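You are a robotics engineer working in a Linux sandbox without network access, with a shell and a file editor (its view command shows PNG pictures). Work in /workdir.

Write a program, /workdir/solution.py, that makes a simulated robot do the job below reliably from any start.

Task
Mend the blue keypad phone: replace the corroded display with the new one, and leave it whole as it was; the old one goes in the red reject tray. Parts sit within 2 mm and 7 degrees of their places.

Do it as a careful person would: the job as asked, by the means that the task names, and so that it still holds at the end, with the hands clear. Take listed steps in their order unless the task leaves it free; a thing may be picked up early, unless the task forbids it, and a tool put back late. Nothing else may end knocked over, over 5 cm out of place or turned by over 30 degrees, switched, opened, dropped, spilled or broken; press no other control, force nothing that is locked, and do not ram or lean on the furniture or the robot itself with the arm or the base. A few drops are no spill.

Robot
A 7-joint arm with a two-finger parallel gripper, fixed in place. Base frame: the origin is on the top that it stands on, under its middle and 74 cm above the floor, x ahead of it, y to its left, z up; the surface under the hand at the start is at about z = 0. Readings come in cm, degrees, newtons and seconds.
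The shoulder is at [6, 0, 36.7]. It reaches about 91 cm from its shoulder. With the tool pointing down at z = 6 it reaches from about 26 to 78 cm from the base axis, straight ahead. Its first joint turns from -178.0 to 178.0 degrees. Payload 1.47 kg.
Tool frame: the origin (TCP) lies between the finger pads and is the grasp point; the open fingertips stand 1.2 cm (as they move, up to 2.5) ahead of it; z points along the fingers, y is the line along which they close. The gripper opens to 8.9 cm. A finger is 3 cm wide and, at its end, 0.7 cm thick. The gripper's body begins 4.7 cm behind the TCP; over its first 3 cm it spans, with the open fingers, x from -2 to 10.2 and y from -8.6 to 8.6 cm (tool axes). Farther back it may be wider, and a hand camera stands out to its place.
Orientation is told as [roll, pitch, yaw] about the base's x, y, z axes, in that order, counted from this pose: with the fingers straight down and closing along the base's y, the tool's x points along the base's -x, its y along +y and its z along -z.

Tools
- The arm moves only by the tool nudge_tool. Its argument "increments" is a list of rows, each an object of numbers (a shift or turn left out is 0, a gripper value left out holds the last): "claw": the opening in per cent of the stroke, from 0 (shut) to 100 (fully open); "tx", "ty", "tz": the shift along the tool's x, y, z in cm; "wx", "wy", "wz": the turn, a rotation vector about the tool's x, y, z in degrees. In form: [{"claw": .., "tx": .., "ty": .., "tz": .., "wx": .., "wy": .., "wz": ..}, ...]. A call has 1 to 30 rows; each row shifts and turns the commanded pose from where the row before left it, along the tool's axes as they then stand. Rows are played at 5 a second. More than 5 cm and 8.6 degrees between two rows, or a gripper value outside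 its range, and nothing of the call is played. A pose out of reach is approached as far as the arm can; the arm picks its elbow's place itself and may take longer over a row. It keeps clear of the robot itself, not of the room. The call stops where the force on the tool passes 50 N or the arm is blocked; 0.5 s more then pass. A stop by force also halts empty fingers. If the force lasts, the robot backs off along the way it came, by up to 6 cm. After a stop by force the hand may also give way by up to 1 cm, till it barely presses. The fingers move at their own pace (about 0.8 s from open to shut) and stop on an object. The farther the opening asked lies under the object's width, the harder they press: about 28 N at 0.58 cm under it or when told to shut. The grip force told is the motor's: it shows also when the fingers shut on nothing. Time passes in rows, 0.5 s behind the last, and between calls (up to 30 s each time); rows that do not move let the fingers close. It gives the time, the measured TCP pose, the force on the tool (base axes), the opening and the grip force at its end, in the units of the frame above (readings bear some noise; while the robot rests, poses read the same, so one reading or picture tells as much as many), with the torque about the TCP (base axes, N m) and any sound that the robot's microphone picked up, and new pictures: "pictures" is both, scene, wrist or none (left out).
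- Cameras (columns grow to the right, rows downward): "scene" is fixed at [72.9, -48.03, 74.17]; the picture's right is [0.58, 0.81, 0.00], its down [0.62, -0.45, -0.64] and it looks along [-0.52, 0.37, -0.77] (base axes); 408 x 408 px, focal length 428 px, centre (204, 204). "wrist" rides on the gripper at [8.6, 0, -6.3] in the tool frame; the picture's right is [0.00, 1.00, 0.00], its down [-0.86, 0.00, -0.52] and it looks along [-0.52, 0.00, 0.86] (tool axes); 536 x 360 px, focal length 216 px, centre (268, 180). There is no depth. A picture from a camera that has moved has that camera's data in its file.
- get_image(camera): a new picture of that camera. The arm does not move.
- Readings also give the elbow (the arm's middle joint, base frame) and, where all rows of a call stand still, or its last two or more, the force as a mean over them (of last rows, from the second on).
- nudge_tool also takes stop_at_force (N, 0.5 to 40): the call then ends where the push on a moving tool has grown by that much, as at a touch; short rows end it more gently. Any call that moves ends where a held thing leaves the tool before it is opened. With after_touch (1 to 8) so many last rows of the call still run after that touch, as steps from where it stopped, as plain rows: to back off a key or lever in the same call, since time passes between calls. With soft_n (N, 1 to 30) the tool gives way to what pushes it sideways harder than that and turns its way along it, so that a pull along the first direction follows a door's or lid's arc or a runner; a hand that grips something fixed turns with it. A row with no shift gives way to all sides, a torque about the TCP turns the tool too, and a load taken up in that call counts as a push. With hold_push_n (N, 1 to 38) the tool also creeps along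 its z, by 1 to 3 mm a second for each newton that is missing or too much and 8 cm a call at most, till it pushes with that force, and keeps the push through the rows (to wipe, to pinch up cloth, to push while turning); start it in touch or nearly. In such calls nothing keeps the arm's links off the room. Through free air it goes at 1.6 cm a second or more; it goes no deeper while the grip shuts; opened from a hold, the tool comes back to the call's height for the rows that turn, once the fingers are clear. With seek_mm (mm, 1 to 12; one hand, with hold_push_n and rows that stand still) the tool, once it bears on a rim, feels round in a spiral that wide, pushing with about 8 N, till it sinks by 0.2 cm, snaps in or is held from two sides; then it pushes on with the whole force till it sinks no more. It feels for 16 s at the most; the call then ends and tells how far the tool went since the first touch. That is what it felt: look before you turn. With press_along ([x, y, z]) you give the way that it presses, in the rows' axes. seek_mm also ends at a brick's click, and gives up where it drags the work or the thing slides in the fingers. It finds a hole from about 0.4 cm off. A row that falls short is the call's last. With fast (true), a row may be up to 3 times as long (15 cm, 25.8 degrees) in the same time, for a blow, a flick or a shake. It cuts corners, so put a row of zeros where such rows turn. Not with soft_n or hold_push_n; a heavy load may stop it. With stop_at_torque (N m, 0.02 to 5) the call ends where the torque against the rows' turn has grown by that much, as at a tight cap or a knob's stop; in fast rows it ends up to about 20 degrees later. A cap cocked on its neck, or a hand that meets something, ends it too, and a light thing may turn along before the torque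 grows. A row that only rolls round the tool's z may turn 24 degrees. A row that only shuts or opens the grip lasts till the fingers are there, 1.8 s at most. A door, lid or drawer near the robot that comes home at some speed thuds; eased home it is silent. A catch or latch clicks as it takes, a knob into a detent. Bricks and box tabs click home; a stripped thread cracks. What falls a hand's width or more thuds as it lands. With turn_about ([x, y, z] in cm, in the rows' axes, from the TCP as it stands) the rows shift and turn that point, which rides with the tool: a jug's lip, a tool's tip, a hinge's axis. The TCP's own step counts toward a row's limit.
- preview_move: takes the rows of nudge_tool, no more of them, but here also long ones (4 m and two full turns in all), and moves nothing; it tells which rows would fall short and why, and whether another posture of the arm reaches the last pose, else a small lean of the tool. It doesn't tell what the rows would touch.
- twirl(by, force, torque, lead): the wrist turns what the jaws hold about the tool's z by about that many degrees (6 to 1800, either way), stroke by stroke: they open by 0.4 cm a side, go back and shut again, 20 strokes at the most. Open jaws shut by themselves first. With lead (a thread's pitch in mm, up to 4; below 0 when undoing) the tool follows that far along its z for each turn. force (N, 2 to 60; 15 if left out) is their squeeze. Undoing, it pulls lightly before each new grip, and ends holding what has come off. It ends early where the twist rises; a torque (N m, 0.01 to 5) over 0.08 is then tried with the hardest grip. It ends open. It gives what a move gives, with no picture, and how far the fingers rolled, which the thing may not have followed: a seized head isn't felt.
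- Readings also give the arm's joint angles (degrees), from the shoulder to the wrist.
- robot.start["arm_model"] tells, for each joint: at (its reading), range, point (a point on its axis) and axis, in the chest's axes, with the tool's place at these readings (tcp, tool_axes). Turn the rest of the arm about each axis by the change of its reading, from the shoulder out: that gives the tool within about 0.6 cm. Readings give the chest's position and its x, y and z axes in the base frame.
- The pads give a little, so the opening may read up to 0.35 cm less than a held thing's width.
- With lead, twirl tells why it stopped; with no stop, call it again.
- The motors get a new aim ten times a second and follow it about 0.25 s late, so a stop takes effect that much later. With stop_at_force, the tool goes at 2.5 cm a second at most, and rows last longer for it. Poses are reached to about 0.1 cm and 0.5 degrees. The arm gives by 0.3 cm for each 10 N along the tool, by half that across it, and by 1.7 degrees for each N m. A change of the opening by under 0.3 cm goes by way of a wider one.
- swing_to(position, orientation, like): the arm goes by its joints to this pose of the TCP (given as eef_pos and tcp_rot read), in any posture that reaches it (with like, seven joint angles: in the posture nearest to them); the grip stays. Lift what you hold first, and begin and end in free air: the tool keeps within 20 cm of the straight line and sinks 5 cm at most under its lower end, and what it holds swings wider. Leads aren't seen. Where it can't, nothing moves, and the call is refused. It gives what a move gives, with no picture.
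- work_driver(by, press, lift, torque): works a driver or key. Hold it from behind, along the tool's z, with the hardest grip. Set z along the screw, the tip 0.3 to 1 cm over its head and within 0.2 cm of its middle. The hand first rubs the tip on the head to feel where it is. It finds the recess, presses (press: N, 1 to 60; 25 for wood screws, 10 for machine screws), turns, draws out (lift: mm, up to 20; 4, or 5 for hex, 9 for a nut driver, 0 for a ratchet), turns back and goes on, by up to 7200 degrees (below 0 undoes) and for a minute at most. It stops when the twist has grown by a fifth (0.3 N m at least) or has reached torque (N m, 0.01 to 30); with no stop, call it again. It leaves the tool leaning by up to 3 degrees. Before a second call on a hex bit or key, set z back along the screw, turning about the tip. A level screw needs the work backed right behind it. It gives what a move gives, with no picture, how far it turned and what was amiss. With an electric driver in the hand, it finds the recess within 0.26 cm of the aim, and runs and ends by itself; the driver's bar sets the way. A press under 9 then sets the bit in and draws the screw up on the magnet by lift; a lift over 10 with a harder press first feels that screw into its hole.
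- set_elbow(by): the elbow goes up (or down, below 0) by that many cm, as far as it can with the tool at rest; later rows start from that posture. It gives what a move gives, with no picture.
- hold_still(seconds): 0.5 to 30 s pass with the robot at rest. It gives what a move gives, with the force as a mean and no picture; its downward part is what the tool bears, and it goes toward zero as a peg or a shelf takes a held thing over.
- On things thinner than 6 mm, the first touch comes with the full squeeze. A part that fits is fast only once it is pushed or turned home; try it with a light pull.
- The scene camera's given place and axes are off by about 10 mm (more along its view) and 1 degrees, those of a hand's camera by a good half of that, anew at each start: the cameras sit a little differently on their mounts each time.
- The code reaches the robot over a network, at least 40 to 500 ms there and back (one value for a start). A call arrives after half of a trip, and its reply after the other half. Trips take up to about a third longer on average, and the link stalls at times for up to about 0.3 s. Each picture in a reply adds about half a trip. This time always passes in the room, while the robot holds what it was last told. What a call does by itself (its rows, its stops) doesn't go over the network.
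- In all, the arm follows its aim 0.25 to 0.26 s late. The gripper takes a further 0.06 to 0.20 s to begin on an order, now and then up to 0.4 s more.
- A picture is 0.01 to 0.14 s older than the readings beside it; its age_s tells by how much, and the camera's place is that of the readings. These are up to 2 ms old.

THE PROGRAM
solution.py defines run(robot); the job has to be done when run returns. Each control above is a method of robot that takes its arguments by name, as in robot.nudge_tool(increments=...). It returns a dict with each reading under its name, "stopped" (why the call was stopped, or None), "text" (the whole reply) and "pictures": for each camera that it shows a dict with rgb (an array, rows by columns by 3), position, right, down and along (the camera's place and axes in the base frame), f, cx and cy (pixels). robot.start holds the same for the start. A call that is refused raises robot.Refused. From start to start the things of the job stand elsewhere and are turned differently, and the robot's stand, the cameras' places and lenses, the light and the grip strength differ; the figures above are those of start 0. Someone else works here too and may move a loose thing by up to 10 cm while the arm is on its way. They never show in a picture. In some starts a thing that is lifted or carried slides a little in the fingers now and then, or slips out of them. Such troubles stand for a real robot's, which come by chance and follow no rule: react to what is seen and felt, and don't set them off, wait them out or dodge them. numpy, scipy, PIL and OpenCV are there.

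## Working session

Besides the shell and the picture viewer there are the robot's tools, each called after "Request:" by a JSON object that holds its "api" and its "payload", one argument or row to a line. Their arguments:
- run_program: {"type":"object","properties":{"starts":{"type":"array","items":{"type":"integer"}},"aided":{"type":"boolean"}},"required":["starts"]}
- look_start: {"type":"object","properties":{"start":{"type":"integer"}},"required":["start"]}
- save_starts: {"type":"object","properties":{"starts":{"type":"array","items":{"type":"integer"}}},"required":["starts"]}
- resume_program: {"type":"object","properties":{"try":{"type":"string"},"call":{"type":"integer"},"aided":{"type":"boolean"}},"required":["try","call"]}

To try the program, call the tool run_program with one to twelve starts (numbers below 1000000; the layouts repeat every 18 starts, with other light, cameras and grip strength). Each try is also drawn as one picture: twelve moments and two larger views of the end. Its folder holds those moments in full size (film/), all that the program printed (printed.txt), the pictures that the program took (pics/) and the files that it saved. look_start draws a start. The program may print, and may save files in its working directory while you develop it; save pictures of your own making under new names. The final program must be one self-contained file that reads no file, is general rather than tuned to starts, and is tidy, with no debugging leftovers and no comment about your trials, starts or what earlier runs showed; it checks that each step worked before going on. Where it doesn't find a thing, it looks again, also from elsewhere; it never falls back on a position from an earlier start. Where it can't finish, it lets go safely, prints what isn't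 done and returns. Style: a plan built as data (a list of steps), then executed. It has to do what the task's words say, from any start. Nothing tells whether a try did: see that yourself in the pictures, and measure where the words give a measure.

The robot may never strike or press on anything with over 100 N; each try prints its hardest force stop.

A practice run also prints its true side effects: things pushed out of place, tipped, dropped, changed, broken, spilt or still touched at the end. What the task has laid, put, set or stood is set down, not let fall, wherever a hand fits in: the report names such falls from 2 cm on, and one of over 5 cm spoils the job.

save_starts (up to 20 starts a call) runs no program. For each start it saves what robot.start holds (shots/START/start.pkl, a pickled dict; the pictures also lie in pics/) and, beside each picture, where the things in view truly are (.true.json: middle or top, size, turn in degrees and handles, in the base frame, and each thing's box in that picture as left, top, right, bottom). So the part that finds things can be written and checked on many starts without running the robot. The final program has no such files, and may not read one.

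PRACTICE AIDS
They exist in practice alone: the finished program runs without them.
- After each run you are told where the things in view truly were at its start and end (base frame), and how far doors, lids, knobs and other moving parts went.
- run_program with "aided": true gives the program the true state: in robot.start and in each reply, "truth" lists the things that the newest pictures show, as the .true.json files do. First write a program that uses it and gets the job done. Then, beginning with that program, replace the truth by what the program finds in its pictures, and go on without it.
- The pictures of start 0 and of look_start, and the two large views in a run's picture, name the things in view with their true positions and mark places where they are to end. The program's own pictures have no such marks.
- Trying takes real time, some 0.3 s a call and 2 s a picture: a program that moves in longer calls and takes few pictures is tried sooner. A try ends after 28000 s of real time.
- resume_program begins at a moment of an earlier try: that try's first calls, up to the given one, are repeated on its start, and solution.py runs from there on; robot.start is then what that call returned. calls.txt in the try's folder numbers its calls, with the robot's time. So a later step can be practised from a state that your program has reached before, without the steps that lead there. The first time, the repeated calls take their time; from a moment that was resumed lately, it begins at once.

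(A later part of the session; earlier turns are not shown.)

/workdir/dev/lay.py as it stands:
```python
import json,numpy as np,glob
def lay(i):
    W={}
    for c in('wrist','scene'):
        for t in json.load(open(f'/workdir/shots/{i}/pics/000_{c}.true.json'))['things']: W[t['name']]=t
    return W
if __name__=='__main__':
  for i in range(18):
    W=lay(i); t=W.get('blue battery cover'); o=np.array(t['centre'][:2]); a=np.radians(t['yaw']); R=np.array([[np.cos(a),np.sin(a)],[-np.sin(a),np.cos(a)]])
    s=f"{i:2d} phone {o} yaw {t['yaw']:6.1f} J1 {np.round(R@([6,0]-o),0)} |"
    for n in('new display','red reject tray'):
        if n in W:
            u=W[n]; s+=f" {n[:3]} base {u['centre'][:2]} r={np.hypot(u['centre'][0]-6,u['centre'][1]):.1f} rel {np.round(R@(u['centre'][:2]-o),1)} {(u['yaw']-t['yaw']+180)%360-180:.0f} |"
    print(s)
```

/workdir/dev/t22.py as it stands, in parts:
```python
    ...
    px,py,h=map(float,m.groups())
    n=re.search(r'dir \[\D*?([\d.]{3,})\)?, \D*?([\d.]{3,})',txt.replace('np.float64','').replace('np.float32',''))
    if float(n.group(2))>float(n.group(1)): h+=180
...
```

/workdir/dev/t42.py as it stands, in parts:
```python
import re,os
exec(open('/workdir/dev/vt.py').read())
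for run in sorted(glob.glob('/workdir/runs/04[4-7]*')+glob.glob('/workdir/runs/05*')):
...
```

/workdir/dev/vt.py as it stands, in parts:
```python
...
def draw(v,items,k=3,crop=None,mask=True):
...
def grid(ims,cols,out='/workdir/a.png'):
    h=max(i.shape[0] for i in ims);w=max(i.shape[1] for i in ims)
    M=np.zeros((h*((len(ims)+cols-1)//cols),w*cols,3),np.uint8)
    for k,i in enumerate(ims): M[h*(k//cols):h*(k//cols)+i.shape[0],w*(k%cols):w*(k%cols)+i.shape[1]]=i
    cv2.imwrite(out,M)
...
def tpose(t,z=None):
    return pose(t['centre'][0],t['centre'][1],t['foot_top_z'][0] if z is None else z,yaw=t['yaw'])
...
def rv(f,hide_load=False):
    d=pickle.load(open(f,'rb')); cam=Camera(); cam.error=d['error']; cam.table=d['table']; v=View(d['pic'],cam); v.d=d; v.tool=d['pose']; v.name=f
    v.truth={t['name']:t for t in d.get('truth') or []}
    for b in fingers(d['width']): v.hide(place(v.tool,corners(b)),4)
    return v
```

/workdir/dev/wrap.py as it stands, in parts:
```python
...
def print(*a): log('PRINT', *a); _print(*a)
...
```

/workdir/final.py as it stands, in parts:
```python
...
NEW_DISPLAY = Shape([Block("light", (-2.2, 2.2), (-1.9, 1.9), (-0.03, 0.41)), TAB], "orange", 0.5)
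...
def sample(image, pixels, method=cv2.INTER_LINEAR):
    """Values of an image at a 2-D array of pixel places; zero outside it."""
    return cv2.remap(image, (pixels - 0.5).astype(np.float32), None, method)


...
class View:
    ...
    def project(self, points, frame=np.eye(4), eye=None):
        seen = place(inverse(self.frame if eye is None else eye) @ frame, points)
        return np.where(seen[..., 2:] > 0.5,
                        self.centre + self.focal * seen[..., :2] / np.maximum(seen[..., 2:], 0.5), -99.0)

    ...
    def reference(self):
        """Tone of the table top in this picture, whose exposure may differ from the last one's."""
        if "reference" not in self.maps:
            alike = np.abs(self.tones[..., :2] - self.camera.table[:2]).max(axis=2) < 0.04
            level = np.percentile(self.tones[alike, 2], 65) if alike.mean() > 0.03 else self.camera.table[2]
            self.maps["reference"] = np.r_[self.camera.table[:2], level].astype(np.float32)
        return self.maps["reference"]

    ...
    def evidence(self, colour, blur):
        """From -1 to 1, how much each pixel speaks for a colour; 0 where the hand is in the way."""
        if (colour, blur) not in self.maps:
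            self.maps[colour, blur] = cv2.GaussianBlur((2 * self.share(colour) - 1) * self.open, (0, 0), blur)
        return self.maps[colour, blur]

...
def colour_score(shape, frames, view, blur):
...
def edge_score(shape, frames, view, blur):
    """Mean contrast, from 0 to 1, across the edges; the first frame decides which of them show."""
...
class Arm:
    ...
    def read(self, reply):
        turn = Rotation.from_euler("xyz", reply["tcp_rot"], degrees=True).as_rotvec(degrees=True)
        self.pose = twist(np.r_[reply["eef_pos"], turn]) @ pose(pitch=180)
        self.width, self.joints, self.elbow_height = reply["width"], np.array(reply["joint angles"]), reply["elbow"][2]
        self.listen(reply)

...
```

```bash
cd /workdir; awk '/Done: put the corroded/,/Done: seat the new/' runs/054_start135/log.txt | grep -v "  track\|picture\|  search" | sed 's/np.float64//g; s/ cpu *[0-9]*\]/]/; s/  */ /g' | cut -c1-190 | awk '!/preview/ || (++n%6==0)' | head -90
```

```text
[ 240 c123] PRINT Done: put the corroded display in the reject tray.
[ 240 c123] preview 30 row 16, 18, 19, 20, 21, 22, 23, 26, 27, 28, 29 (row 16: the arm would meet the robot's body; short by 6.5 cm a
[ 240 c123] preview 24 row 23, 24 (row 23: joint 1, 6 at its end (1 is at the shoulder); short by 5.1 cm and 13.0 degrees; another po
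[ 326 c124] choose new display InPhone ((3.8, -0.45, 0, 0, False, -35, 0, False, 4.333333333333334), 4.3, 'psi 74', 'OnTable')
[ 355 c129] joints [ -79. 8. 31. 171. 73. 32. -175.]
[ 355 c130] noted new display (16.03 15.66 1.27 yaw 10.2 tilt 0.0) TRUE (16.02 15.64 1.30 yaw 10.5 tilt 0)
[ 358 c132] PRINT Trying again: the hand did not get where it was sent.
[ 359 c133] ELBOW [ -89. 10. 41. 171. 72. 29. -175.] 64.43 -> [ -89. 10. 41. 171. 72. 29. -175.] [9.52, -8.97, 64.43] [ 0.01 -0.01 0. ]
[ 365 c135] EVENT stopped in row 5: the arm was blocked (arm near the robot's body); the commanded pose is now the measured one []
[ 366 c136] PRINT Trying again: the hand did not get where it was sent.
[ 367 c137] ELBOW [ -77. 3. 44. 171. 77. 26. -115.] 65.52 -> [ -77. 3. 44. 171. 77. 26. -115.] [10.99, -4.23, 65.52] [-0. 0. 0.]
[ 374 c140] joints [ -66. -10. 44. 174. 28. 15. -140.]
[ 376 c142] look_at (16.03 15.66 1.27 yaw 135.5 tilt 0.0) 10 ('(20.21 22.84 10.27 yaw -134.7 tilt 0.1)', 'psi 122')
[ 379 c143] ELBOW [ -66. -10. 44. 174. 28. 15. -140.] 66.45 -> [ -66. -10. 44. 174. 28. 15. -140.] [8.83, 2.58, 66.45] [0. 0.01 0. ]
[ 395 c150] joints [-57. -9. 45. 174. 27. 15. 141.]
[ 396 c152] look_at (15.97 15.76 1.16 yaw 135.5 tilt 0.0) 10 ('(15.88 21.37 10.06 yaw -44.5 tilt 0.2)', 'psi -159')
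[ 396 c152] noted new display (15.99 15.77 1.27 yaw 10.3 tilt 0.0) TRUE (16.02 15.64 1.30 yaw 10.5 tilt 0)
[ 401 c153] ELBOW [-57. -9. 44. 174. 27. 15. 141.] 66.41 -> [-57. -9. 44. 174. 27. 15. 141.] [8.63, 2.9, 66.41] [0. 0. 0.]
[ 405 c154] choose new display InPhone ((3.8, -0.45, 0, 0, False, 35, 0, False, 3.3333333333333335), 4.8, 'psi -106', 'OnTable')
[ 425 c157] joints [-56. 8. 9. 171. 76. 34. 3.]
[ 425 c158] noted new display (15.73 15.66 1.27 yaw 9.5 tilt 0.0) TRUE (16.02 15.64 1.30 yaw 10.5 tilt 0)
[ 429 c160] feel False F 2.5 miss [0.12 0.19 0.06] None
[ 434 c164] reach_in False [ 0.07 -0.22 -0.06 0.24 -0.1 0.05]
[ 436 c165] opening 3.1999999999999997 3.78
[ 471 c178] joints [ 63. 25. 12. 141. -94. 36. -27.]
[ 471 c178] carried to (-12.00 -15.00 0.00 yaw -35.0 tilt 0.0) at (-12.02 -15.02 3.47 yaw -34.7 tilt 0.2)
[ 474 c179] feel True F 2.5 miss [-0.07 0.07 0.45] (-12.08 -14.93 0.45 yaw -34.8 tilt 0.1)
[ 478 c182] noted new display (-11.91 -14.96 0.00 yaw -35.7 tilt 0.0) TRUE (-11.78 -15.10 0.00 yaw -35.5 tilt 0)
[ 480 c183] ELBOW [ 64. 25. 14. 142. -93. 38. -25.] 61.08 -> [ 64. 25. 14. 142. -93. 38. -25.] [12.24, 15.51, 61.08] [ 0. -0. 0.04]
[ 486 c186] joints [ 59. -32. 8. 147. 5. 64. -5.]
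[ 487 c187] swing [ 68. 0. 0. 160. 0. 20. -0.] [ 67. -31. 1. 147. 1. 64. -1.] 
[ 487 c187] choose new display InPhone ((3.8, 0.15, 0, 0, False, 0, 0, False, 0.0), 4.8, 'psi -57', 'InPhone')
[ 495 c190] joints [ 62. 22. 3. 141. -4. 16. 60.]
[ 495 c191] noted new display (-11.80 -15.07 0.00 yaw -35.3 tilt 0.0) TRUE (-11.78 -15.10 0.00 yaw -35.5 tilt 0)
[ 499 c193] feel False F 2.5 miss [ 0.11 -0.06 0.04] None
[ 504 c197] reach_in False [-0.05 0.04 0.07 0.4 -0. -0.26]
[ 506 c198] opening 3.1999999999999997 3.8
[ 512 c201] EVENT stopped in row 7: the held thing left the tool; the commanded pose is now the measured one []
[ 515 c203] PRINT Trying again: the part slipped out of the fingers.
[ 518 c204] joints [ 30. -0. 20. 166. 1. 14. -10.]
[ 519 c206] look_at (-6.97 -4.96 0.00 yaw 135.5 tilt 0.0) 10 ('(-2.74 -3.45 10.03 yaw -164.5 tilt 0.1)', 'psi 10')
[ 523 c207] joints [ 32. 9. 22. 154. -11. 18. -27.]
[ 524 c209] look_at (-8.10 -6.90 0.28 yaw 135.5 tilt 0.0) 10 ('(-8.02 -6.99 9.97 yaw -134.5 tilt 0.1)', 'psi 35')
[ 524 c209] noted new display (-8.09 -6.91 0.33 yaw -14.3 tilt 13.3) TRUE (-8.10 -7.07 0.00 yaw -13.5 tilt 13)
[ 533 c210] choose new display InPhone ((4.4, 0.15, 1.5, 0, True, 0, 0, False, 3.5), 4.9, 'psi 67', 'OnTable')
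[ 536 c212] joints [ 41. 19. 16. 145. -37. 28. -30.]
[ 536 c213] noted new display (-8.10 -6.91 0.42 yaw -14.5 tilt 13.1) TRUE (-8.10 -7.07 0.00 yaw -13.5 tilt 13)
[ 542 c215] feel False F 2.5 miss [-0.12 0.12 -0.33] None
[ 544 c216] opening 3.8000000000000003 4.47
[ 551 c219] joints [ 35. 27. 23. 140. -35. 18. -45.]
[ 551 c219] carried to (-12.00 -15.00 0.00 yaw 0.0 tilt 0.0) at (-12.08 -15.10 3.05 yaw 0.1 tilt 0.2)
[ 554 c220] feel True F 2.5 miss [-0.02 0.02 0.21] (-12.01 -14.98 0.21 yaw 0.1 tilt 0.2)
[ 558 c223] noted new display (-12.01 -15.09 0.00 yaw 0.4 tilt 0.0) TRUE (-11.99 -15.17 0.00 yaw 0.5 tilt 0)
[ 558 c223] choose new display InPhone ((3.8, 0.15, 0, 0, False, 0, 0, False, 0.0), 4.8, 'psi -21', 'InPhone')
[ 568 c227] joints [ 56. 23. 8. 142. -12. 16. 30.]
[ 568 c228] noted new display (-11.98 -15.19 0.00 yaw 0.8 tilt 0.0) TRUE (-11.99 -15.17 0.00 yaw 0.5 tilt 0)
[ 573 c230] feel False F 2.5 miss [-0.05 0.08 0.02] None
[ 573 c230] reach_in False [ 0.05 0.08 -0.02 -0.1 0.2 -0.21]
[ 574 c231] opening 3.1999999999999997 3.79
[ 582 c235] joints [ 33. 12. 6. 164. -14. 4. 8.]
[ 582 c235] carried to (-3.00 0.00 2.00 yaw 0.0 tilt 0.0) at (-2.96 0.03 3.24 yaw 0.2 tilt 0.5)
[ 582 c236] close_up [-0.04 0.01 -0. -0. 0.02 -0.27] vs seen [-0.01 0.08 1.24 -0.5 0.03 -0.13] in tool [ -0.01 -0.01 -2.6 -0.03 -0. 179.73] w 3.79
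[ 589 c240] lined [-0.02 -0.02 -0.02 0.2 0.03 -0.13]
[ 591 c241] sink True F 2.5 z 4.63
[ 591 c241] miss [0.04 0.04 0.03] [-0. -0.03 0.03 0.3 0.04 -0.13]
[ 593 c243] close_up [-0. -0.04 0. 0. -0.02 0. ] vs seen [-0. -0.04 0. 0. -0.02 0. ] in tool [ 0.05 -0.07 -2.63 0.06 -0.46 179.86] w 4.83
[ 593 c243] miss [0.04 0. 0. ] [-0. -0.04 0. 0. -0.02 0. ]
[ 596 c245] noted new display (-2.99 -0.07 2.00 yaw -0.1 tilt 0.0) TRUE (-2.93 -0.10 2.00 yaw 0.5 tilt 0)
[ 596 c245] PRINT Done: seat the new display.
```

```bash
cd /workdir; for r in 054_start133 054_start115; do echo $r; awk '/Done: put the corroded/,/Done: seat the new/' runs/$r/log.txt | grep -v "  track\|picture\|  search\|preview\|look_at" | sed 's/np.float64//g; s/ cpu *[0-9]*\]/]/; s/  */ /g' | cut -c1-170 | head -42; done
```

```text
054_start133
[ 177 c108] PRINT Done: put the corroded display in the reject tray.
[ 183 c109] choose new display InPhone ((3.8, 0.15, -0.8, 0, False, 0, 0, False, 1.8), 4.3, 'psi 94', 'InPhone')
[ 191 c113] joints [-103. -1. -14. 178. -15. 3. -84.]
[ 191 c114] noted new display (13.09 5.78 1.27 yaw 27.9 tilt 0.0) TRUE (13.09 5.82 1.30 yaw 28.1 tilt 0)
[ 194 c116] feel False F 2.5 miss [-0.03 -0. 1.9 ] None
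[ 194 c116] reach_in False [ 0.03 0.01 -1.9 -0.4 0.1 0.37]
[ 194 c117] PRINT Trying again: the fingers did not get down beside the new display.
[ 198 c119] joints [-130. -7. 17. 174. 10. 13. -34.]
[ 205 c123] joints [-120. -7. 4. 174. 2. 13. -87.]
[ 206 c125] noted new display (13.07 5.79 1.27 yaw 27.9 tilt 0.0) TRUE (13.09 5.82 1.30 yaw 28.1 tilt 0)
[ 240 c138] choose new display InPhone ((3.8, -0.45, 0, 0, False, -20, 0, False, 2.333333333333333), 4.8, 'psi -84', 'OnTable')
[ 251 c144] joints [-153. 5. 47. 170. -73. 25. 162.]
[ 251 c145] noted new display (13.09 5.81 1.27 yaw 27.6 tilt 0.0) TRUE (13.09 5.82 1.30 yaw 28.1 tilt 0)
[ 254 c147] feel False F 2.5 miss [-0.09 0.04 0.18] None
[ 257 c150] reach_in False [-0.01 -0.08 0.03 0.13 0. 0.2 ]
[ 259 c151] opening 3.1999999999999997 3.79
[ 267 c155] joints [-115. 40. 51. 131. -62. 56. 174.]
[ 267 c155] carried to (-13.50 1.50 0.00 yaw 35.0 tilt 0.0) at (-13.37 1.50 3.50 yaw 34.8 tilt 0.1)
[ 269 c156] feel True F 2.5 miss [-0. -0.11 0.48] (-13.50 1.39 0.48 yaw 35.3 tilt 0.1)
[ 272 c159] noted new display (-13.51 1.35 0.00 yaw 35.2 tilt 0.0) TRUE (-13.49 1.41 0.00 yaw 35.1 tilt 0)
[ 274 c160] ELBOW [-108. 37. 46. 130. -57. 53. 172.] 58.06 -> [-85. 28. 23. 132. -42. 42. 162.] [9.24, -17.89, 60.47] [-0. 0. 0.]
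[ 280 c163] joints [-84. -33. 15. 147. 9. 65. -8.]
[ 281 c164] swing [-67. 0. 0. 160. 0. 20. 0.] [-68. -32. 0. 147. 0. 64. 0.] 
[ 281 c164] choose new display InPhone ((3.8, 0.15, 0, 0, False, 0, 0, False, 0.0), 4.8, 'psi 59', 'InPhone')
[ 288 c167] joints [-64. 20. -4. 147. 5. 13. -63.]
[ 288 c168] noted new display (-13.53 1.33 0.00 yaw 35.2 tilt 0.0) TRUE (-13.49 1.41 0.00 yaw 35.1 tilt 0)
[ 291 c170] feel False F 2.5 miss [-0.03 -0.04 0.18] None
[ 292 c171] reach_in False [ 0.05 -0.02 -0.03 0.2 -0.1 -0.14]
[ 294 c172] opening 3.1999999999999997 3.79
[ 300 c175] EVENT stopped in row 5: the held thing left the tool; the commanded pose is now the measured one []
[ 302 c177] PRINT Trying again: the part slipped out of the fingers.
[ 304 c178] joints [-51. -5. -27. 172. -9. 13. 21.]
[ 310 c182] joints [-43. 0. -32. 166. 0. 14. -46.]
[ 311 c184] noted new display (-3.91 0.32 2.00 yaw 1.7 tilt 0.0) TRUE (-3.94 0.36 2.00 yaw 1.1 tilt 4)
[ 320 c185] choose new display InPhone ((3.8, 0.15, 0, 0, False, 0, 0, False, 0.0), 4.8, 'psi 32', 'InPhone')
[ 322 c187] joints [-44. 6. -27. 165. 17. 10. -44.]
[ 322 c188] noted new display (-3.92 0.34 2.00 yaw 1.0 tilt 0.0) TRUE (-3.94 0.36 2.00 yaw 1.1 tilt 4)
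[ 326 c190] feel False F 2.5 miss [ 0.07 -0.07 0.03] None
[ 326 c190] reach_in False [-0.07 -0.08 -0.03 -0.1 -0.1 0.29]
[ 327 c191] opening 3.1999999999999997 3.8
[ 331 c194] joints [-55. 12. -11. 165. 34. 4. -56.]
[ 331 c194] carried to (-3.00 -0.00 2.00 yaw 0.0 tilt 0.0) at (-2.89 -0.04 3.24 yaw 0.2 tilt 0.1)
054_start115
[ 186 c106] PRINT Done: put the corroded display in the reject tray.
[ 240 c115] choose new display InPhone ((3.8, 0.15, -1.5, 0, False, 0, 0, False, 2.5), 4.3, 'psi -87', 'OnTable')
[ 250 c120] joints [-115. -0. 6. 179. 3. 2. 85.]
[ 250 c121] noted new display (12.99 5.79 1.27 yaw 27.8 tilt 0.0) TRUE (13.04 5.86 1.30 yaw 28.3 tilt 0)
[ 256 c123] feel False F 2.5 miss [0.08 0.07 0.14] None
[ 260 c127] reach_in False [ 0.1 -0.02 -0.05 0. -0. 0.48]
[ 262 c128] opening 3.1999999999999997 3.8
[ 275 c134] joints [-72. 19. -43. 162. 73. 14. 40.]
[ 275 c134] carried to (21.00 12.00 0.00 yaw 0.0 tilt 0.0) at (20.81 12.12 3.11 yaw -0.1 tilt 0.4)
[ 278 c135] feel True F 2.5 miss [ 0.08 -0.03 -0.05] (21.09 11.98 -0.05 yaw 0.2 tilt 0.2)
[ 281 c138] noted new display (21.18 11.96 0.00 yaw 0.0 tilt 0.0) TRUE (21.21 11.98 0.00 yaw 0.3 tilt 0)
[ 283 c139] ELBOW [-70. 17. -45. 163. 69. 13. 43.] 63.43 -> [-81. 14. -35. 164. 61. 9. 49.] [4.53, -11.64, 64.04] [ 0.02 -0.04 -0.06]
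[ 289 c142] joints [ 13. 37. -150. 146. 18. 68. -17.]
[ 293 c143] swing [-133. 0. 0. 160. 0. 20. -0.] [-129. -32. -3. 147. -2. 65. 1.] 
[ 296 c144] choose new display InPhone ((3.8, 0.15, -0.8, 0, False, 0, 0, False, 0.8), 4.8, 'psi 89', 'InPhone')
[ 302 c147] joints [-122. 10. -5. 169. 28. 2. -110.]
[ 302 c148] noted new display (21.17 11.94 0.00 yaw -0.1 tilt 0.0) TRUE (21.21 11.98 0.00 yaw 0.3 tilt 0)
[ 306 c150] feel False F 2.5 miss [ 0.08 -0.04 0.08] None
[ 308 c152] reach_in False [ 0.03 0.07 0.01 0. -0. 0.36]
[ 309 c153] opening 3.1999999999999997 3.8
[ 320 c158] joints [-67. 13. -4. 164. 14. 3. -40.]
[ 320 c158] carried to (-3.00 0.00 2.00 yaw 0.0 tilt 0.0) at (-3.04 -0.02 3.05 yaw -0.1 tilt 0.1)
[ 320 c159] close_up [ 0.04 -0.03 0. 0. -0.01 -0.29] vs seen [ 0.01 -0.06 1.05 0.1 -0.09 -0.49] in tool [ -0.86 0.03 -2.57 0.02 0. 179.71] w 3.8
[ 326 c163] lined [ 0. 0.02 -0.15 0. -0.09 -0.09]
[ 328 c164] sink True F 2.5 z 4.62
[ 328 c164] miss [0.06 0.06 0.05] [ 0.06 0.01 0.05 0. -0.09 -0.09]
[ 329 c166] close_up [ 0.03 -0.02 0. 0. -0.04 -0.07] vs seen [ 0.03 -0.02 0. 0. -0.04 -0.07] in tool [ -0.83 0.14 -2.63 -0.06 0.01 179.72] w 4.81
[ 329 c166] miss [0.04 0. 0. ] [ 0.03 -0.02 0. 0. -0.04 -0.07]
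[ 332 c168] noted new display (-2.95 0.00 2.00 yaw 0.1 tilt 0.0) TRUE (-2.99 0.06 2.00 yaw 0.3 tilt 0)
[ 332 c168] PRINT Done: seat the new display.
```

Request:
{"api": "run_program", "payload": {
  "starts": [136,137,138,139,140,141,142,143,144,145,146,147],
  "aided": true
}}

```text
start 136: the program ran to its end; ended at 505 s after 292 calls; force stops 0; side effects: none; picture: runs/055_start136/film.png
truly, at the start (base frame, cm): new display middle [18.1, 2.0, 1.6], turned -104.0 degrees; phone fascia middle [24.7, 17.7, 2.2], turned -135.0 degrees; grey inner housing middle [24.7, 17.7, 2.7], turned -135.0 degrees; blue battery cover middle [24.7, 17.7, 3.7], turned -135.0 degrees; tray top [37.7, 37.7, 0.4], turned -112.0 degrees; red reject tray middle [37.7, 37.7, 1.0], turned -112.0 degrees
truly, at the end (base frame, cm): phone fascia middle [24.7, 17.7, 2.2], turned -135.0 degrees; grey inner housing middle [24.7, 17.7, 2.7], turned -135.0 degrees; blue battery cover middle [24.7, 17.7, 3.7], turned -135.0 degrees; corroded display middle [37.8, 37.7, 0.7], turned -142.0 degrees; tray top [37.7, 37.7, 0.4], turned -112.0 degrees; leaflet middle [40.6, 1.9, 13.3], turned -135.0 degrees; small parts board middle [18.1, 2.0, 0.7], turned -104.0 degrees; red reject tray middle [37.7, 37.7, 1.0], turned -112.0 degrees
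Done: find the phone.
Done: measure the phone and the room around it.
Done: find the new display.
Done: find the reject tray.
Done: take off the battery cover.
Done: take out the inner housing with the battery.
Done: lift out the circuit board.
Done: put the corroded display in the reject tray.
Trying again: the hand did not get where it was sent.
Done: seat the new display.
Done: put the circuit board back on its pins.
Done: snap the inner housing back.
Done: snap the battery cover back.
Done: move the hand clear.

start 137: the program ran to its end; ended at 297 s after 233 calls; force stops 0; side effects: none; picture: runs/055_start137/film.png
truly, at the start (base frame, cm): new display middle [12.7, -55.8, 1.6], turned -54.0 degrees; phone fascia middle [10.0, -35.0, 2.2], turned -90.0 degrees; grey inner housing middle [10.0, -35.0, 2.7], turned -90.0 degrees; blue battery cover middle [10.0, -35.0, 3.7], turned -90.0 degrees; tray top [12.3, -18.6, 0.4], turned -115.0 degrees; small parts board middle [12.7, -55.8, 0.7], turned -54.0 degrees; leaflet middle [32.2, -36.1, 13.3], turned -90.0 degrees; red reject tray middle [12.3, -18.6, 1.0], turned -115.0 degrees
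truly, at the end (base frame, cm): phone fascia middle [10.0, -35.0, 2.2], turned -90.0 degrees; grey inner housing middle [10.0, -35.0, 2.7], turned -90.0 degrees; blue battery cover middle [10.0, -35.0, 3.7], turned -90.0 degrees; corroded display middle [12.3, -18.6, 0.7], turned -85.0 degrees; tray top [12.4, -18.7, 0.4], turned -115.0 degrees; leaflet middle [32.2, -36.1, 13.3], turned -90.0 degrees; red reject tray middle [12.4, -18.7, 1.0], turned -115.0 degrees; small parts board middle [12.7, -55.8, 0.7], turned -54.0 degrees
Done: find the phone.
Done: measure the phone and the room around it.
Done: find the new display.
Done: find the reject tray.
Done: take off the battery cover.
Done: take out the inner housing with the battery.
Done: lift out the circuit board.
Done: put the corroded display in the reject tray.
Done: seat the new display.
Done: put the circuit board back on its pins.
Done: snap the inner housing back.
Done: snap the battery cover back.
Done: move the hand clear.

start 138: the program ran to its end; ended at 436 s after 319 calls; force stops 0; side effects: none; picture: runs/055_start138/film.png
truly, at the start (base frame, cm): new display middle [1.6, -18.1, 1.6], turned 111.0 degrees; phone fascia middle [17.7, -24.7, 2.2], turned 135.0 degrees; grey inner housing middle [17.7, -24.7, 2.7], turned 135.0 degrees; blue battery cover middle [17.7, -24.7, 3.7], turned 135.0 degrees; tray top [34.8, -41.6, 0.4], turned 99.0 degrees
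truly, at the end (base frame, cm): phone fascia middle [17.7, -24.7, 2.2], turned 135.0 degrees; grey inner housing middle [17.7, -24.7, 2.7], turned 135.0 degrees; blue battery cover middle [17.7, -24.7, 3.7], turned 135.0 degrees; corroded display middle [34.7, -41.9, 0.7], turned 129.0 degrees; tray top [34.8, -41.6, 0.4], turned 99.0 degrees; leaflet middle [1.0, -39.5, 13.3], turned 135.0 degrees; small parts board middle [1.6, -18.1, 0.7], turned 111.0 degrees; red reject tray middle [34.8, -41.6, 1.0], turned 99.0 degrees
Done: find the phone.
Done: measure the phone and the room around it.
Done: find the new display.
Done: find the reject tray.
Done: take off the battery cover.
Done: take out the inner housing with the battery.
Done: lift out the circuit board.
Done: put the corroded display in the reject tray.
Done: seat the new display.
Done: put the circuit board back on its pins.
Done: snap the inner housing back.
Done: snap the battery cover back.
Done: move the hand clear.

start 139: the program ran to its end; ended at 399 s after 280 calls; force stops 0; side effects: none; picture: runs/055_start139/film.png
truly, at the start (base frame, cm): new display middle [4.8, -19.1, 1.6], turned 122.0 degrees; phone fascia middle [17.7, -24.7, 2.2], turned 135.0 degrees; grey inner housing middle [17.7, -24.7, 2.7], turned 135.0 degrees; blue battery cover middle [17.7, -24.7, 3.7], turned 135.0 degrees; tray top [32.3, -38.6, 0.4], turned 136.0 degrees; red reject tray middle [32.3, -38.6, 1.0], turned 136.0 degrees
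truly, at the end (base frame, cm): phone fascia middle [17.7, -24.7, 2.2], turned 135.0 degrees; grey inner housing middle [17.7, -24.7, 2.7], turned 135.0 degrees; blue battery cover middle [17.7, -24.7, 3.7], turned 135.0 degrees; corroded display middle [32.4, -38.8, 0.7], turned 135.0 degrees; tray top [32.3, -38.6, 0.4], turned 136.0 degrees; small parts board middle [4.8, -19.1, 0.7], turned 122.0 degrees; leaflet middle [5.8, -43.6, 13.3], turned 134.0 degrees; red reject tray middle [32.3, -38.6, 1.0], turned 136.0 degrees
Done: find the phone.
Done: measure the phone and the room around it.
Done: find the new display.
Done: find the reject tray.
Done: take off the battery cover.
Done: take out the inner housing with the battery.
Done: lift out the circuit board.
Done: put the corroded display in the reject tray.
Done: seat the new display.
Done: put the circuit board back on its pins.
Done: snap the inner housing back.
Done: snap the battery cover back.
Done: move the hand clear.

start 140: the program ran to its end; ended at 361 s after 274 calls; force stops 0; side effects: none; picture: runs/055_start140/film.png
truly, at the start (base frame, cm): new display middle [3.0, -18.1, 1.6], turned 104.0 degrees; phone fascia middle [14.1, -28.3, 2.2], turned 135.0 degrees; grey inner housing middle [14.1, -28.3, 2.7], turned 135.0 degrees; blue battery cover middle [14.1, -28.3, 3.7], turned 135.0 degrees; tray top [35.2, -40.3, 0.4], turned 144.0 degrees; red reject tray middle [35.2, -40.3, 1.0], turned 144.0 degrees; leaflet middle [-4.0, -41.7, 13.3], turned 136.0 degrees
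truly, at the end (base frame, cm): grey inner housing middle [14.1, -28.3, 2.7], turned 135.0 degrees; blue battery cover middle [14.1, -28.3, 3.7], turned 135.0 degrees; corroded display middle [35.3, -40.2, 0.7], turned 144.0 degrees; tray top [35.2, -40.3, 0.4], turned 144.0 degrees; small parts board middle [3.0, -18.1, 0.7], turned 104.0 degrees; leaflet middle [-4.0, -41.7, 13.3], turned 136.0 degrees; red reject tray middle [35.2, -40.3, 1.0], turned 144.0 degrees
Done: find the phone.
Done: measure the phone and the room around it.
Done: find the new display.
Done: find the reject tray.
Done: take off the battery cover.
Done: take out the inner housing with the battery.
Done: lift out the circuit board.
Done: put the corroded display in the reject tray.
Done: seat the new display.
Done: put the circuit board back on its pins.
Done: snap the inner housing back.
Done: snap the battery cover back.
Done: move the hand clear.

start 141: the program ran to its end; ended at 403 s after 260 calls; force stops 0; side effects: none; picture: runs/055_start141/film.png
truly, at the start (base frame, cm): new display middle [1.2, -18.1, 1.6], turned 132.0 degrees; phone fascia middle [17.7, -24.7, 2.2], turned 135.0 degrees; grey inner housing middle [17.7, -24.7, 2.7], turned 135.0 degrees; blue battery cover middle [17.7, -24.7, 3.7], turned 135.0 degrees; tray top [36.6, -41.1, 0.4], turned 151.0 degrees; red reject tray middle [36.6, -41.1, 1.0], turned 151.0 degrees
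truly, at the end (base frame, cm): phone fascia middle [17.7, -24.7, 2.2], turned 135.0 degrees; grey inner housing middle [17.7, -24.7, 2.7], turned 135.0 degrees; blue battery cover middle [17.7, -24.7, 3.7], turned 135.0 degrees; corroded display middle [36.7, -41.2, 0.7], turned 120.0 degrees; tray top [36.6, -41.1, 0.4], turned 151.0 degrees; leaflet middle [1.9, -40.4, 13.3], turned 135.0 degrees; small parts board middle [1.2, -18.1, 0.7], turned 132.0 degrees; red reject tray middle [36.6, -41.1, 1.0], turned 151.0 degrees
Done: find the phone.
Done: measure the phone and the room around it.
Done: find the new display.
Done: find the reject tray.
Done: take off the battery cover.
Done: take out the inner housing with the battery.
Done: lift out the circuit board.
Done: put the corroded display in the reject tray.
Done: seat the new display.
Done: put the circuit board back on its pins.
Done: snap the inner housing back.
Done: snap the battery cover back.
Done: move the hand clear.

start 142: the program ran to its end; ended at 511 s after 294 calls; force stops 0; side effects: none; picture: runs/055_start142/film.png
truly, at the start (base frame, cm): new display middle [56.5, 7.8, 1.6], turned -32.0 degrees; phone fascia middle [35.0, 10.0, 2.2], turned 0.0 degrees; grey inner housing middle [35.0, 10.0, 2.7], turned 0.0 degrees; blue battery cover middle [35.0, 10.0, 3.7], turned 0.0 degrees; tray top [16.5, 14.2, 0.4], turned 15.0 degrees; small parts board middle [56.5, 7.8, 0.7], turned -32.0 degrees
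truly, at the end (base frame, cm): grey inner housing middle [35.0, 10.0, 2.7], turned 0.0 degrees; blue battery cover middle [35.0, 10.0, 3.7], turned 0.0 degrees; corroded display middle [16.6, 14.2, 0.7], turned 15.0 degrees; tray top [16.5, 14.2, 0.4], turned 15.0 degrees; leaflet middle [35.0, 32.4, 13.3], turned 0.0 degrees; red reject tray middle [16.5, 14.2, 1.0], turned 15.0 degrees; small parts board middle [56.5, 7.8, 0.7], turned -32.0 degrees
Done: find the phone.
Done: measure the phone and the room around it.
Done: find the new display.
Done: find the reject tray.
Done: take off the battery cover.
Done: take out the inner housing with the battery.
Done: lift out the circuit board.
Done: put the corroded display in the reject tray.
Done: seat the new display.
Done: put the circuit board back on its pins.
Done: snap the inner housing back.
Done: snap the battery cover back.
Done: move the hand clear.

start 143: the program ran to its end; ended at 784 s after 541 calls; force stops 0; side effects: none; picture: runs/055_start143/film.png
truly, at the start (base frame, cm): new display middle [16.7, -5.6, 1.6], turned -141.0 degrees; grey inner housing middle [30.0, -5.0, 2.7], turned 180.0 degrees; blue battery cover middle [30.0, -5.0, 3.7], turned 180.0 degrees; tray top [52.8, 1.4, 0.4], turned -145.0 degrees; red reject tray middle [52.8, 1.4, 1.0], turned -145.0 degrees; leaflet middle [29.9, -27.0, 13.3], turned 179.0 degrees; small parts board middle [16.6, -5.6, 0.7], turned -141.0 degrees
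truly, at the end (base frame, cm): keypad middle [27.4, -5.0, 2.2], turned 180.0 degrees; new display middle [43.5, -3.5, 0.3], turned -180.0 degrees; red circuit board middle [30.2, 4.7, 2.3], turned -177.0 degrees; round speaker middle [34.1, 4.9, 2.3], turned -177.0 degrees; phone fascia middle [30.0, -5.0, 2.2], turned 180.0 degrees; grey inner housing middle [32.3, 4.8, 0.9], turned -177.0 degrees; blue battery cover middle [48.0, -10.9, 0.4], turned -180.0 degrees; corroded display middle [52.9, 1.4, 0.7], turned -174.0 degrees; tray top [52.8, 1.4, 0.4], turned -145.0 degrees; red reject tray middle [52.8, 1.4, 1.0], turned -145.0 degrees; leaflet middle [29.9, -27.0, 13.3], turned 179.0 degrees; small parts board middle [16.6, -5.6, 0.7], turned -141.0 degrees
Done: find the phone.
Done: measure the phone and the room around it.
Done: find the new display.
Done: find the reject tray.
Done: take off the battery cover.
Trying again: the part slipped out of the fingers.
Done: take out the inner housing with the battery.
Done: lift out the circuit board.
Done: put the corroded display in the reject tray.
Trying again: the new display cannot be made out between the fingers.
Trying again: the new display cannot be made out between the fingers.
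Trying again: the new display cannot be made out between the fingers.
Trying again: the new display cannot be made out between the fingers.
Trying again: the new display cannot be made out between the fingers.
Trying again: the new display cannot be made out between the fingers.
Trying again: the new display cannot be made out between the fingers.
Trying again: the new display cannot be made out between the fingers.
Trying again: the new display cannot be made out between the fingers.
Trying again: the new display cannot be made out between the fingers.
Trying again: the new display cannot be made out between the fingers.
Trying again: the new display cannot be made out between the fingers.
Trying again: the new display cannot be made out between the fingers.
Trying again: the new display cannot be made out between the fingers.
Trying again: the new display cannot be made out between the fingers.
Stopped: the new display cannot be made out between the fingers.
Not done: seat the new display; put the circuit board back on its pins; snap the inner housing back; snap the battery cover back; move the hand clear.

start 144: the program ran to its end; ended at 359 s after 267 calls; force stops 0; side effects: none; picture: runs/055_start144/film.png
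truly, at the start (base frame, cm): new display middle [54.2, -9.5, 1.6], turned 17.0 degrees; phone fascia middle [35.0, -10.0, 2.2], turned 0.0 degrees; grey inner housing middle [35.0, -10.0, 2.7], turned 0.0 degrees; blue battery cover middle [35.0, -10.0, 3.7], turned 0.0 degrees; tray top [16.5, -15.5, 0.4], turned -7.0 degrees; red reject tray middle [16.5, -15.5, 1.0], turned -7.0 degrees; small parts board middle [54.2, -9.5, 0.7], turned 17.0 degrees; leaflet middle [36.0, 11.2, 13.3], turned 0.0 degrees
truly, at the end (base frame, cm): phone fascia middle [35.0, -10.0, 2.2], turned 0.0 degrees; grey inner housing middle [35.0, -10.0, 2.7], turned 0.0 degrees; blue battery cover middle [35.0, -10.0, 3.7], turned 0.0 degrees; corroded display middle [16.7, -15.6, 0.7], turned -7.0 degrees; tray top [16.5, -15.5, 0.4], turned -7.0 degrees; leaflet middle [36.0, 11.2, 13.3], turned 0.0 degrees; red reject tray middle [16.5, -15.5, 1.0], turned -7.0 degrees; small parts board middle [54.2, -9.5, 0.7], turned 17.0 degrees
Done: find the phone.
Done: measure the phone and the room around it.
Done: find the new display.
Done: find the reject tray.
Done: take off the battery cover.
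Done: take out the inner housing with the battery.
Done: lift out the circuit board.
Done: put the corroded display in the reject tray.
Done: seat the new display.
Done: put the circuit board back on its pins.
Done: snap the inner housing back.
Done: snap the battery cover back.
Done: move the hand clear.

start 145: the program ran to its end; ended at 368 s after 272 calls; force stops 0; side effects: none; picture: runs/055_start145/film.png
truly, at the start (base frame, cm): new display middle [6.0, -16.9, 1.6], turned 163.0 degrees; grey inner housing middle [17.7, -24.7, 2.7], turned 135.0 degrees; blue battery cover middle [17.7, -24.7, 3.7], turned 135.0 degrees; tray top [33.6, -44.7, 0.4], turned 114.0 degrees
truly, at the end (base frame, cm): grey inner housing middle [17.7, -24.7, 2.7], turned 135.0 degrees; blue battery cover middle [17.7, -24.7, 3.7], turned 135.0 degrees; corroded display middle [33.7, -44.8, 0.7], turned 145.0 degrees; tray top [33.6, -44.7, 0.4], turned 114.0 degrees; small parts board middle [6.0, -16.9, 0.7], turned 163.0 degrees; leaflet middle [1.9, -40.6, 13.3], turned 135.0 degrees; red reject tray middle [33.6, -44.7, 1.0], turned 114.0 degrees
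Done: find the phone.
Done: measure the phone and the room around it.
Done: find the new display.
Done: find the reject tray.
Done: take off the battery cover.
Done: take out the inner housing with the battery.
Done: lift out the circuit board.
Done: put the corroded display in the reject tray.
Done: seat the new display.
Done: put the circuit board back on its pins.
Done: snap the inner housing back.
Done: snap the battery cover back.
Done: move the hand clear.

start 146: the program ran to its end; ended at 474 s after 338 calls; force stops 0; side effects: none; picture: runs/055_start146/film.png
truly, at the start (base frame, cm): new display middle [-7.5, -15.8, 1.6], turned 146.0 degrees; phone fascia middle [10.6, -24.7, 2.2], turned 135.0 degrees; grey inner housing middle [10.6, -24.7, 2.7], turned 135.0 degrees; blue battery cover middle [10.6, -24.7, 3.7], turned 135.0 degrees; tray top [23.9, -41.2, 0.4], turned 167.0 degrees; red reject tray middle [23.9, -41.2, 1.0], turned 167.0 degrees
truly, at the end (base frame, cm): phone fascia middle [10.6, -24.7, 2.2], turned 135.0 degrees; grey inner housing middle [10.6, -24.7, 2.7], turned 135.0 degrees; blue battery cover middle [10.6, -24.7, 3.7], turned 135.0 degrees; corroded display middle [23.8, -40.9, 0.7], turned 137.0 degrees; tray top [23.9, -41.2, 0.4], turned 167.0 degrees; leaflet middle [-3.8, -41.8, 13.3], turned 135.0 degrees; red reject tray middle [23.9, -41.2, 1.0], turned 167.0 degrees; small parts board middle [-7.5, -15.7, 0.7], turned 146.0 degrees
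Done: find the phone.
Done: measure the phone and the room around it.
Done: find the new display.
Done: find the reject tray.
Done: take off the battery cover.
Done: take out the inner housing with the battery.
Done: lift out the circuit board.
Done: put the corroded display in the reject tray.
Done: seat the new display.
Done: put the circuit board back on its pins.
Done: snap the inner housing back.
Trying again: the battery cover is not where it was.
Done: snap the battery cover back.
Done: move the hand clear.

start 147: the program ran to its end; ended at 412 s after 302 calls; force stops 0; side effects: none; picture: runs/055_start147/film.png
truly, at the start (base frame, cm): new display middle [-4.5, -16.7, 1.6], turned 120.0 degrees; grey inner housing middle [10.6, -24.7, 2.7], turned 135.0 degrees; blue battery cover middle [10.6, -24.7, 3.7], turned 135.0 degrees; tray top [25.2, -35.2, 0.4], turned 106.0 degrees; red reject tray middle [25.2, -35.2, 1.0], turned 106.0 degrees; leaflet middle [-4.4, -40.3, 13.3], turned 135.0 degrees; small parts board middle [-4.5, -16.7, 0.7], turned 120.0 degrees
truly, at the end (base frame, cm): phone fascia middle [10.6, -24.7, 2.2], turned 135.0 degrees; grey inner housing middle [10.6, -24.7, 2.7], turned 135.0 degrees; blue battery cover middle [10.6, -24.7, 3.7], turned 135.0 degrees; corroded display middle [25.3, -35.1, 0.7], turned 137.0 degrees; tray top [25.2, -35.2, 0.4], turned 106.0 degrees; leaflet middle [-4.4, -40.3, 13.3], turned 135.0 degrees; red reject tray middle [25.2, -35.2, 1.0], turned 106.0 degrees; small parts board middle [-4.5, -16.7, 0.7], turned 120.0 degrees
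Done: find the phone.
Done: measure the phone and the room around it.
Done: find the new display.
Done: find the reject tray.
Trying again: the part slipped out of the fingers.
Done: take off the battery cover.
Done: take out the inner housing with the battery.
Done: lift out the circuit board.
Done: put the corroded display in the reject tray.
Done: seat the new display.
Done: put the circuit board back on its pins.
Done: snap the inner housing back.
Done: snap the battery cover back.
Done: move the hand clear.
```

```bash
cd /workdir; awk '/Done: put the corroded/,0' runs/055_start143/log.txt | grep -v "  search\|preview\|look_at\|joints" | sed 's/np.float64//g; s/ cpu *[0-9]*\]/]/; s/  */ /g' | cut -c1-190 | head -48; grep -B3 "cannot be made" runs/055_start143/log.txt | grep "track" | cut -c1-150 | head -30; grep -i "calibrate" runs/055_start143/log.txt | sed 's/np.float64//g'
```

```text
[ 264 c147] PRINT Done: put the corroded display in the reject tray.
[ 264 c147] choose new display InPhone ((3.8, -0.45, -1.5, 0, False, 30, 0, False, 4.5), 4.8, 'psi 63', 'OnTable')
[ 271 c151] picture wrist 
[ 271 c151] track new display 1 q 0.70 (13.41 0.64 1.28 yaw 39.6 tilt 0.2) from (13.37 0.60 1.27 yaw 39.4 tilt 0.0) TRUE (13.26 0.57 1.30 yaw 38.8 tilt 0)
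[ 271 c151] noted new display (13.42 0.65 1.27 yaw 39.5 tilt 0.0) TRUE (13.26 0.57 1.30 yaw 38.8 tilt 0)
[ 276 c153] feel False F 2.5 miss [-0.15 -0.13 0.11] None
[ 279 c156] reach_in False [ 0.1 -0.06 0.03 -0.07 -0.3 -0.12]
[ 280 c157] opening 3.1999999999999997 3.78
[ 290 c161] carried to (0.00 -16.50 0.00 yaw 0.0 tilt 0.0) at (0.07 -16.43 3.66 yaw -0.0 tilt 0.2)
[ 292 c162] feel True F 2.5 miss [-0.1 0.05 0.54] (-0.11 -16.44 0.53 yaw -0.1 tilt 0.4)
[ 295 c165] picture wrist 
[ 295 c165] track new display 1 q 0.83 (-0.26 -16.42 0.05 yaw 0.8 tilt 0.1) from (-0.11 -16.44 0.53 yaw -0.1 tilt 0.4) TRUE (-0.29 -16.40 0.00 yaw 0.8 tilt 0)
[ 295 c165] noted new display (-0.16 -16.42 0.00 yaw 1.0 tilt 0.0) TRUE (-0.29 -16.40 0.00 yaw 0.8 tilt 0)
[ 295 c165] choose new display InPhone ((3.8, 0.15, 0, 0, False, 0, 0, False, 0.0), 4.8, 'psi -24', 'InPhone')
[ 301 c168] picture wrist 
[ 301 c168] track new display 1 q 0.94 (-0.21 -16.42 -0.09 yaw 1.1 tilt 0.4) from (-0.16 -16.42 0.00 yaw 1.0 tilt 0.0) TRUE (-0.29 -16.40 0.00 yaw 0.8 tilt 0)
[ 301 c168] noted new display (-0.27 -16.43 0.00 yaw 0.9 tilt 0.0) TRUE (-0.29 -16.40 0.00 yaw 0.8 tilt 0)
[ 305 c170] feel False F 2.5 miss [ 0.05 -0.01 0.05] None
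[ 307 c172] reach_in False [-0.03 0.02 -0.03 -0.2 0.3 0.21]
[ 309 c173] opening 3.1999999999999997 3.79
[ 317 c177] carried to (-3.00 -0.00 2.00 yaw 0.0 tilt 0.0) at (-3.00 -0.02 3.29 yaw -0.2 tilt 0.2)
[ 317 c178] picture wrist 
[ 317 c178] track new display 1 q 0.33 (-3.06 -0.06 3.29 yaw -0.1 tilt 0.2) from (-3.00 -0.02 3.29 yaw -0.2 tilt 0.2) TRUE (-3.04 -0.09 3.30 yaw -0.2 tilt 1)
[ 317 c178] track new display 1 q 0.33 (-2.99 -0.05 3.21 yaw -0.0 tilt 0.7) from (-3.06 -0.06 3.29 yaw -0.1 tilt 0.2) TRUE (-3.04 -0.09 3.30 yaw -0.2 tilt 1)
[ 320 c179] carried to (-13.50 -1.50 0.00 yaw 0.0 tilt 0.0) at (-13.48 -1.73 3.17 yaw 0.4 tilt 0.4)
[ 324 c180] feel True F 2.5 miss [-0.02 0.19 0.01] (-13.51 -1.31 0.01 yaw -0.2 tilt 0.1)
[ 327 c183] picture wrist 
[ 327 c183] track new display 1 q 0.92 (-13.48 -1.34 -0.04 yaw 0.0 tilt 0.2) from (-13.51 -1.31 0.01 yaw -0.2 tilt 0.1) TRUE (-13.54 -1.36 0.00 yaw -0.2 tilt 0)
[ 327 c183] noted new display (-13.50 -1.34 0.00 yaw 0.1 tilt 0.0) TRUE (-13.54 -1.36 0.00 yaw -0.2 tilt 0)
[ 327 c183] PRINT Trying again: the new display cannot be made out between the fingers.
[ 327 c183] choose new display InPhone ((3.8, 0.15, 0, 0, False, 0, 0, False, 0.0), 4.8, 'psi 6', 'InPhone')
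[ 331 c186] picture wrist 
[ 331 c186] track new display 1 q 0.90 (-13.48 -1.32 -0.07 yaw 0.1 tilt 0.6) from (-13.50 -1.34 0.00 yaw 0.1 tilt 0.0) TRUE (-13.54 -1.36 0.00 yaw -0.2 tilt 0)
[ 331 c186] noted new display (-13.51 -1.32 0.00 yaw -0.1 tilt 0.0) TRUE (-13.54 -1.36 0.00 yaw -0.2 tilt 0)
[ 336 c188] feel False F 2.5 miss [-0.01 -0.02 0.03] None
[ 336 c188] reach_in False [ 0.01 -0.02 -0.03 0. -0.1 0.08]
[ 337 c189] opening 3.1999999999999997 3.81
[ 343 c192] carried to (-3.00 -0.00 2.00 yaw 0.0 tilt 0.0) at (-2.99 -0.15 3.37 yaw -0.2 tilt 0.1)
[ 343 c193] picture wrist 
[ 343 c193] track new display 1 q 0.29 (-3.06 -0.15 3.37 yaw -0.1 tilt 0.1) from (-2.99 -0.15 3.37 yaw -0.2 tilt 0.1) TRUE (-3.04 -0.19 3.30 yaw -0.2 tilt 0)
[ 343 c193] track new display 1 q 0.30 (-2.99 -0.15 3.28 yaw -0.0 tilt 0.6) from (-3.06 -0.15 3.37 yaw -0.1 tilt 0.1) TRUE (-3.04 -0.19 3.30 yaw -0.2 tilt 0)
[ 347 c194] carried to (-13.50 -1.50 0.00 yaw 0.0 tilt 0.0) at (-13.58 -1.49 2.98 yaw 0.3 tilt 0.3)
[ 350 c195] feel True F 2.5 miss [-0. 0.05 0.02] (-13.50 -1.46 0.02 yaw -0.2 tilt 0.2)
[ 353 c198] picture wrist 
[ 353 c198] track new display 1 q 0.91 (-13.47 -1.42 -0.06 yaw 0.2 tilt 0.4) from (-13.50 -1.46 0.02 yaw -0.2 tilt 0.2) TRUE (-13.54 -1.36 0.00 yaw -0.2 tilt 0)
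[ 353 c198] noted new display (-13.50 -1.42 0.00 yaw 0.2 tilt 0.0) TRUE (-13.54 -1.36 0.00 yaw -0.2 tilt 0)
[ 353 c198] PRINT Trying again: the new display cannot be made out between the fingers.
[ 353 c198] choose new display InPhone ((3.8, 0.15, 0, 0, False, 0, 0, False, 0.0), 4.8, 'psi 6', 'InPhone')
[  327 c183 cpu  60]     track new display 1 q 0.92 (-13.48 -1.34 -0.04 yaw 0.0 tilt 0.2) from (-13.51 -1.31 0.01 yaw -0.2 tilt 0.1) TRUE (-13.54 -1.3
[  353 c198 cpu  63]     track new display 1 q 0.91 (-13.47 -1.42 -0.06 yaw 0.2 tilt 0.4) from (-13.50 -1.46 0.02 yaw -0.2 tilt 0.2) TRUE (-13.54 -1.3
[  384 c216 cpu  67]     track new display 1 q 0.88 (-13.40 -1.56 -0.03 yaw 0.6 tilt 0.7) from (-13.46 -1.54 0.01 yaw 0.1 tilt 0.1) TRUE (-13.55 -1.56
[  413 c232 cpu  71]     track new display 1 q 0.90 (-13.57 -1.62 -0.03 yaw 0.2 tilt 0.5) from (-13.60 -1.60 0.02 yaw -0.1 tilt 0.1) TRUE (-13.65 -1.5
[  442 c248 cpu  75]     track new display 1 q 0.91 (-13.28 -1.48 -0.04 yaw 0.4 tilt 0.8) from (-13.35 -1.45 0.02 yaw -0.1 tilt 0.1) TRUE (-13.34 -1.4
[  473 c267 cpu  78]     track new display 1 q 0.90 (-13.62 -1.64 -0.04 yaw -0.1 tilt 0.6) from (-13.57 -1.61 0.03 yaw -0.3 tilt 0.1) TRUE (-13.75 -1.
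[  505 c286 cpu  82]     track new display 1 q 0.87 (-13.39 -1.38 -0.05 yaw 0.4 tilt 0.9) from (-13.42 -1.39 0.01 yaw 0.1 tilt 0.2) TRUE (-13.44 -1.36
[  537 c305 cpu  86]     track new display 1 q 0.91 (-13.67 -1.43 -0.08 yaw 0.4 tilt 0.6) from (-13.56 -1.46 -0.03 yaw 0.0 tilt 0.2) TRUE (-13.74 -1.4
[  569 c324 cpu  89]     track new display 1 q 0.89 (-13.46 -1.47 -0.04 yaw 0.4 tilt 0.7) from (-13.48 -1.42 0.03 yaw 0.0 tilt 0.3) TRUE (-13.54 -1.46
[  597 c340 cpu  93]     track new display 1 q 0.91 (-13.52 -1.53 -0.03 yaw 0.7 tilt 0.4) from (-13.55 -1.50 0.03 yaw 0.3 tilt 0.2) TRUE (-13.64 -1.46
[  624 c355 cpu  96]     track new display 1 q 0.87 (-13.49 -1.41 -0.08 yaw 0.9 tilt 0.8) from (-13.53 -1.36 -0.00 yaw 0.3 tilt 0.1) TRUE (-13.54 -1.3
[  652 c371 cpu 100]     track new display 1 q 0.90 (-13.68 -1.32 -0.07 yaw -0.4 tilt 1.2) from (-13.66 -1.29 -0.01 yaw 0.0 tilt 0.1) TRUE (-13.74 -1.
[  682 c389 cpu 103]     track new display 1 q 0.85 (-13.50 -1.41 -0.09 yaw 0.6 tilt 1.2) from (-13.50 -1.39 0.01 yaw -0.1 tilt 0.0) TRUE (-13.54 -1.3
[  700 c400 cpu 106]     track new display 1 q 0.30 (-2.99 -0.08 3.28 yaw -0.0 tilt 0.1) from (-3.00 -0.05 3.28 yaw -0.2 tilt 0.1) TRUE (-3.04 -0.09 3
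[  700 c400 cpu 106]     track new display 1 q 0.30 (-2.92 -0.07 3.20 yaw 0.0 tilt 0.4) from (-2.99 -0.08 3.28 yaw -0.0 tilt 0.1) TRUE (-3.04 -0.09 3.
[  756 c431 cpu 116]     track new display 1 q 0.87 (-13.37 -1.68 -0.01 yaw 0.4 tilt 0.6) from (-13.37 -1.68 0.02 yaw 0.1 tilt 0.2) TRUE (-13.45 -1.66
[  783 c446 cpu 120]     track new display 1 q 0.90 (-13.46 -1.52 -0.04 yaw 0.7 tilt 0.8) from (-13.48 -1.51 -0.01 yaw 0.0 tilt 0.1) TRUE (-13.54 -1.4
[   32 c 15 cpu  13]     calibrate 5 [-0.19  0.19 -1.47  0.08  0.02 -0.58] phone [29.96 -5.    0.  ] 0.15522515341535226 q [(1.06), (0.96), (0.89), (0.88), (0.89)] dir [(0.799), (0.947)] [ 0.05 -0.22  4.89]
```

```bash
cd /workdir/dev; cat > v43.py <<'EOF'
exec(open('/workdir/dev/vt.py').read())
ims=[]
for k in (168,178):
    v=rv(f'/workdir/runs/055_start143/{k}.pkl'); T=tpose(v.truth['new display']); v.open[:]=1
    ims.append(draw(v,[],2))
    c=v.project(T[None,:3,3])[0].astype(int)
    px=v.project(NEW_DISPLAY.spots,T); t=sample(v.tones,px[None])[0]-v.reference()
    print(k,'ref',v.reference(),'cam table',v.camera.table)
    for col in ('light','orange'):
        tt=t[NEW_DISPLAY.colours==col]; print(col,np.percentile(tt,[10,50,90],axis=0).round(2).tolist(), 'ev',sample(v.evidence(col,.8),px[None])[0][NEW_DISPLAY.colours==col].mean())
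    print('colour',colour_score(NEW_DISPLAY,T[None],v,.8),'edge',edge_score(NEW_DISPLAY,T[None],v,.8))
grid(ims,1)
EOF
python v43.py
```

```text
168 ref [ 0.05 -0.22  4.97] cam table [ 0.05 -0.22  4.89]
light [[-0.05, 0.09, -0.66], [-0.05, 0.11, -0.48], [-0.04, 0.12, -0.21]] ev 0.9884176
orange [[0.27, -0.65, -1.06], [0.31, -0.35, -0.94], [0.41, -0.25, -0.87]] ev 0.613887
colour [0.79] edge [0.54]
178 ref [ 0.05 -0.22  4.97] cam table [ 0.05 -0.22  4.89]
light [[-0.07, 0.11, -1.46], [-0.05, 0.12, -1.14], [-0.04, 0.14, -0.69]] ev -0.567698
orange [[0.23, -0.5, -1.42], [0.3, -0.33, -1.37], [0.36, -0.15, -1.14]] ev -0.17024618
colour [-0.36] edge [0.48]
```

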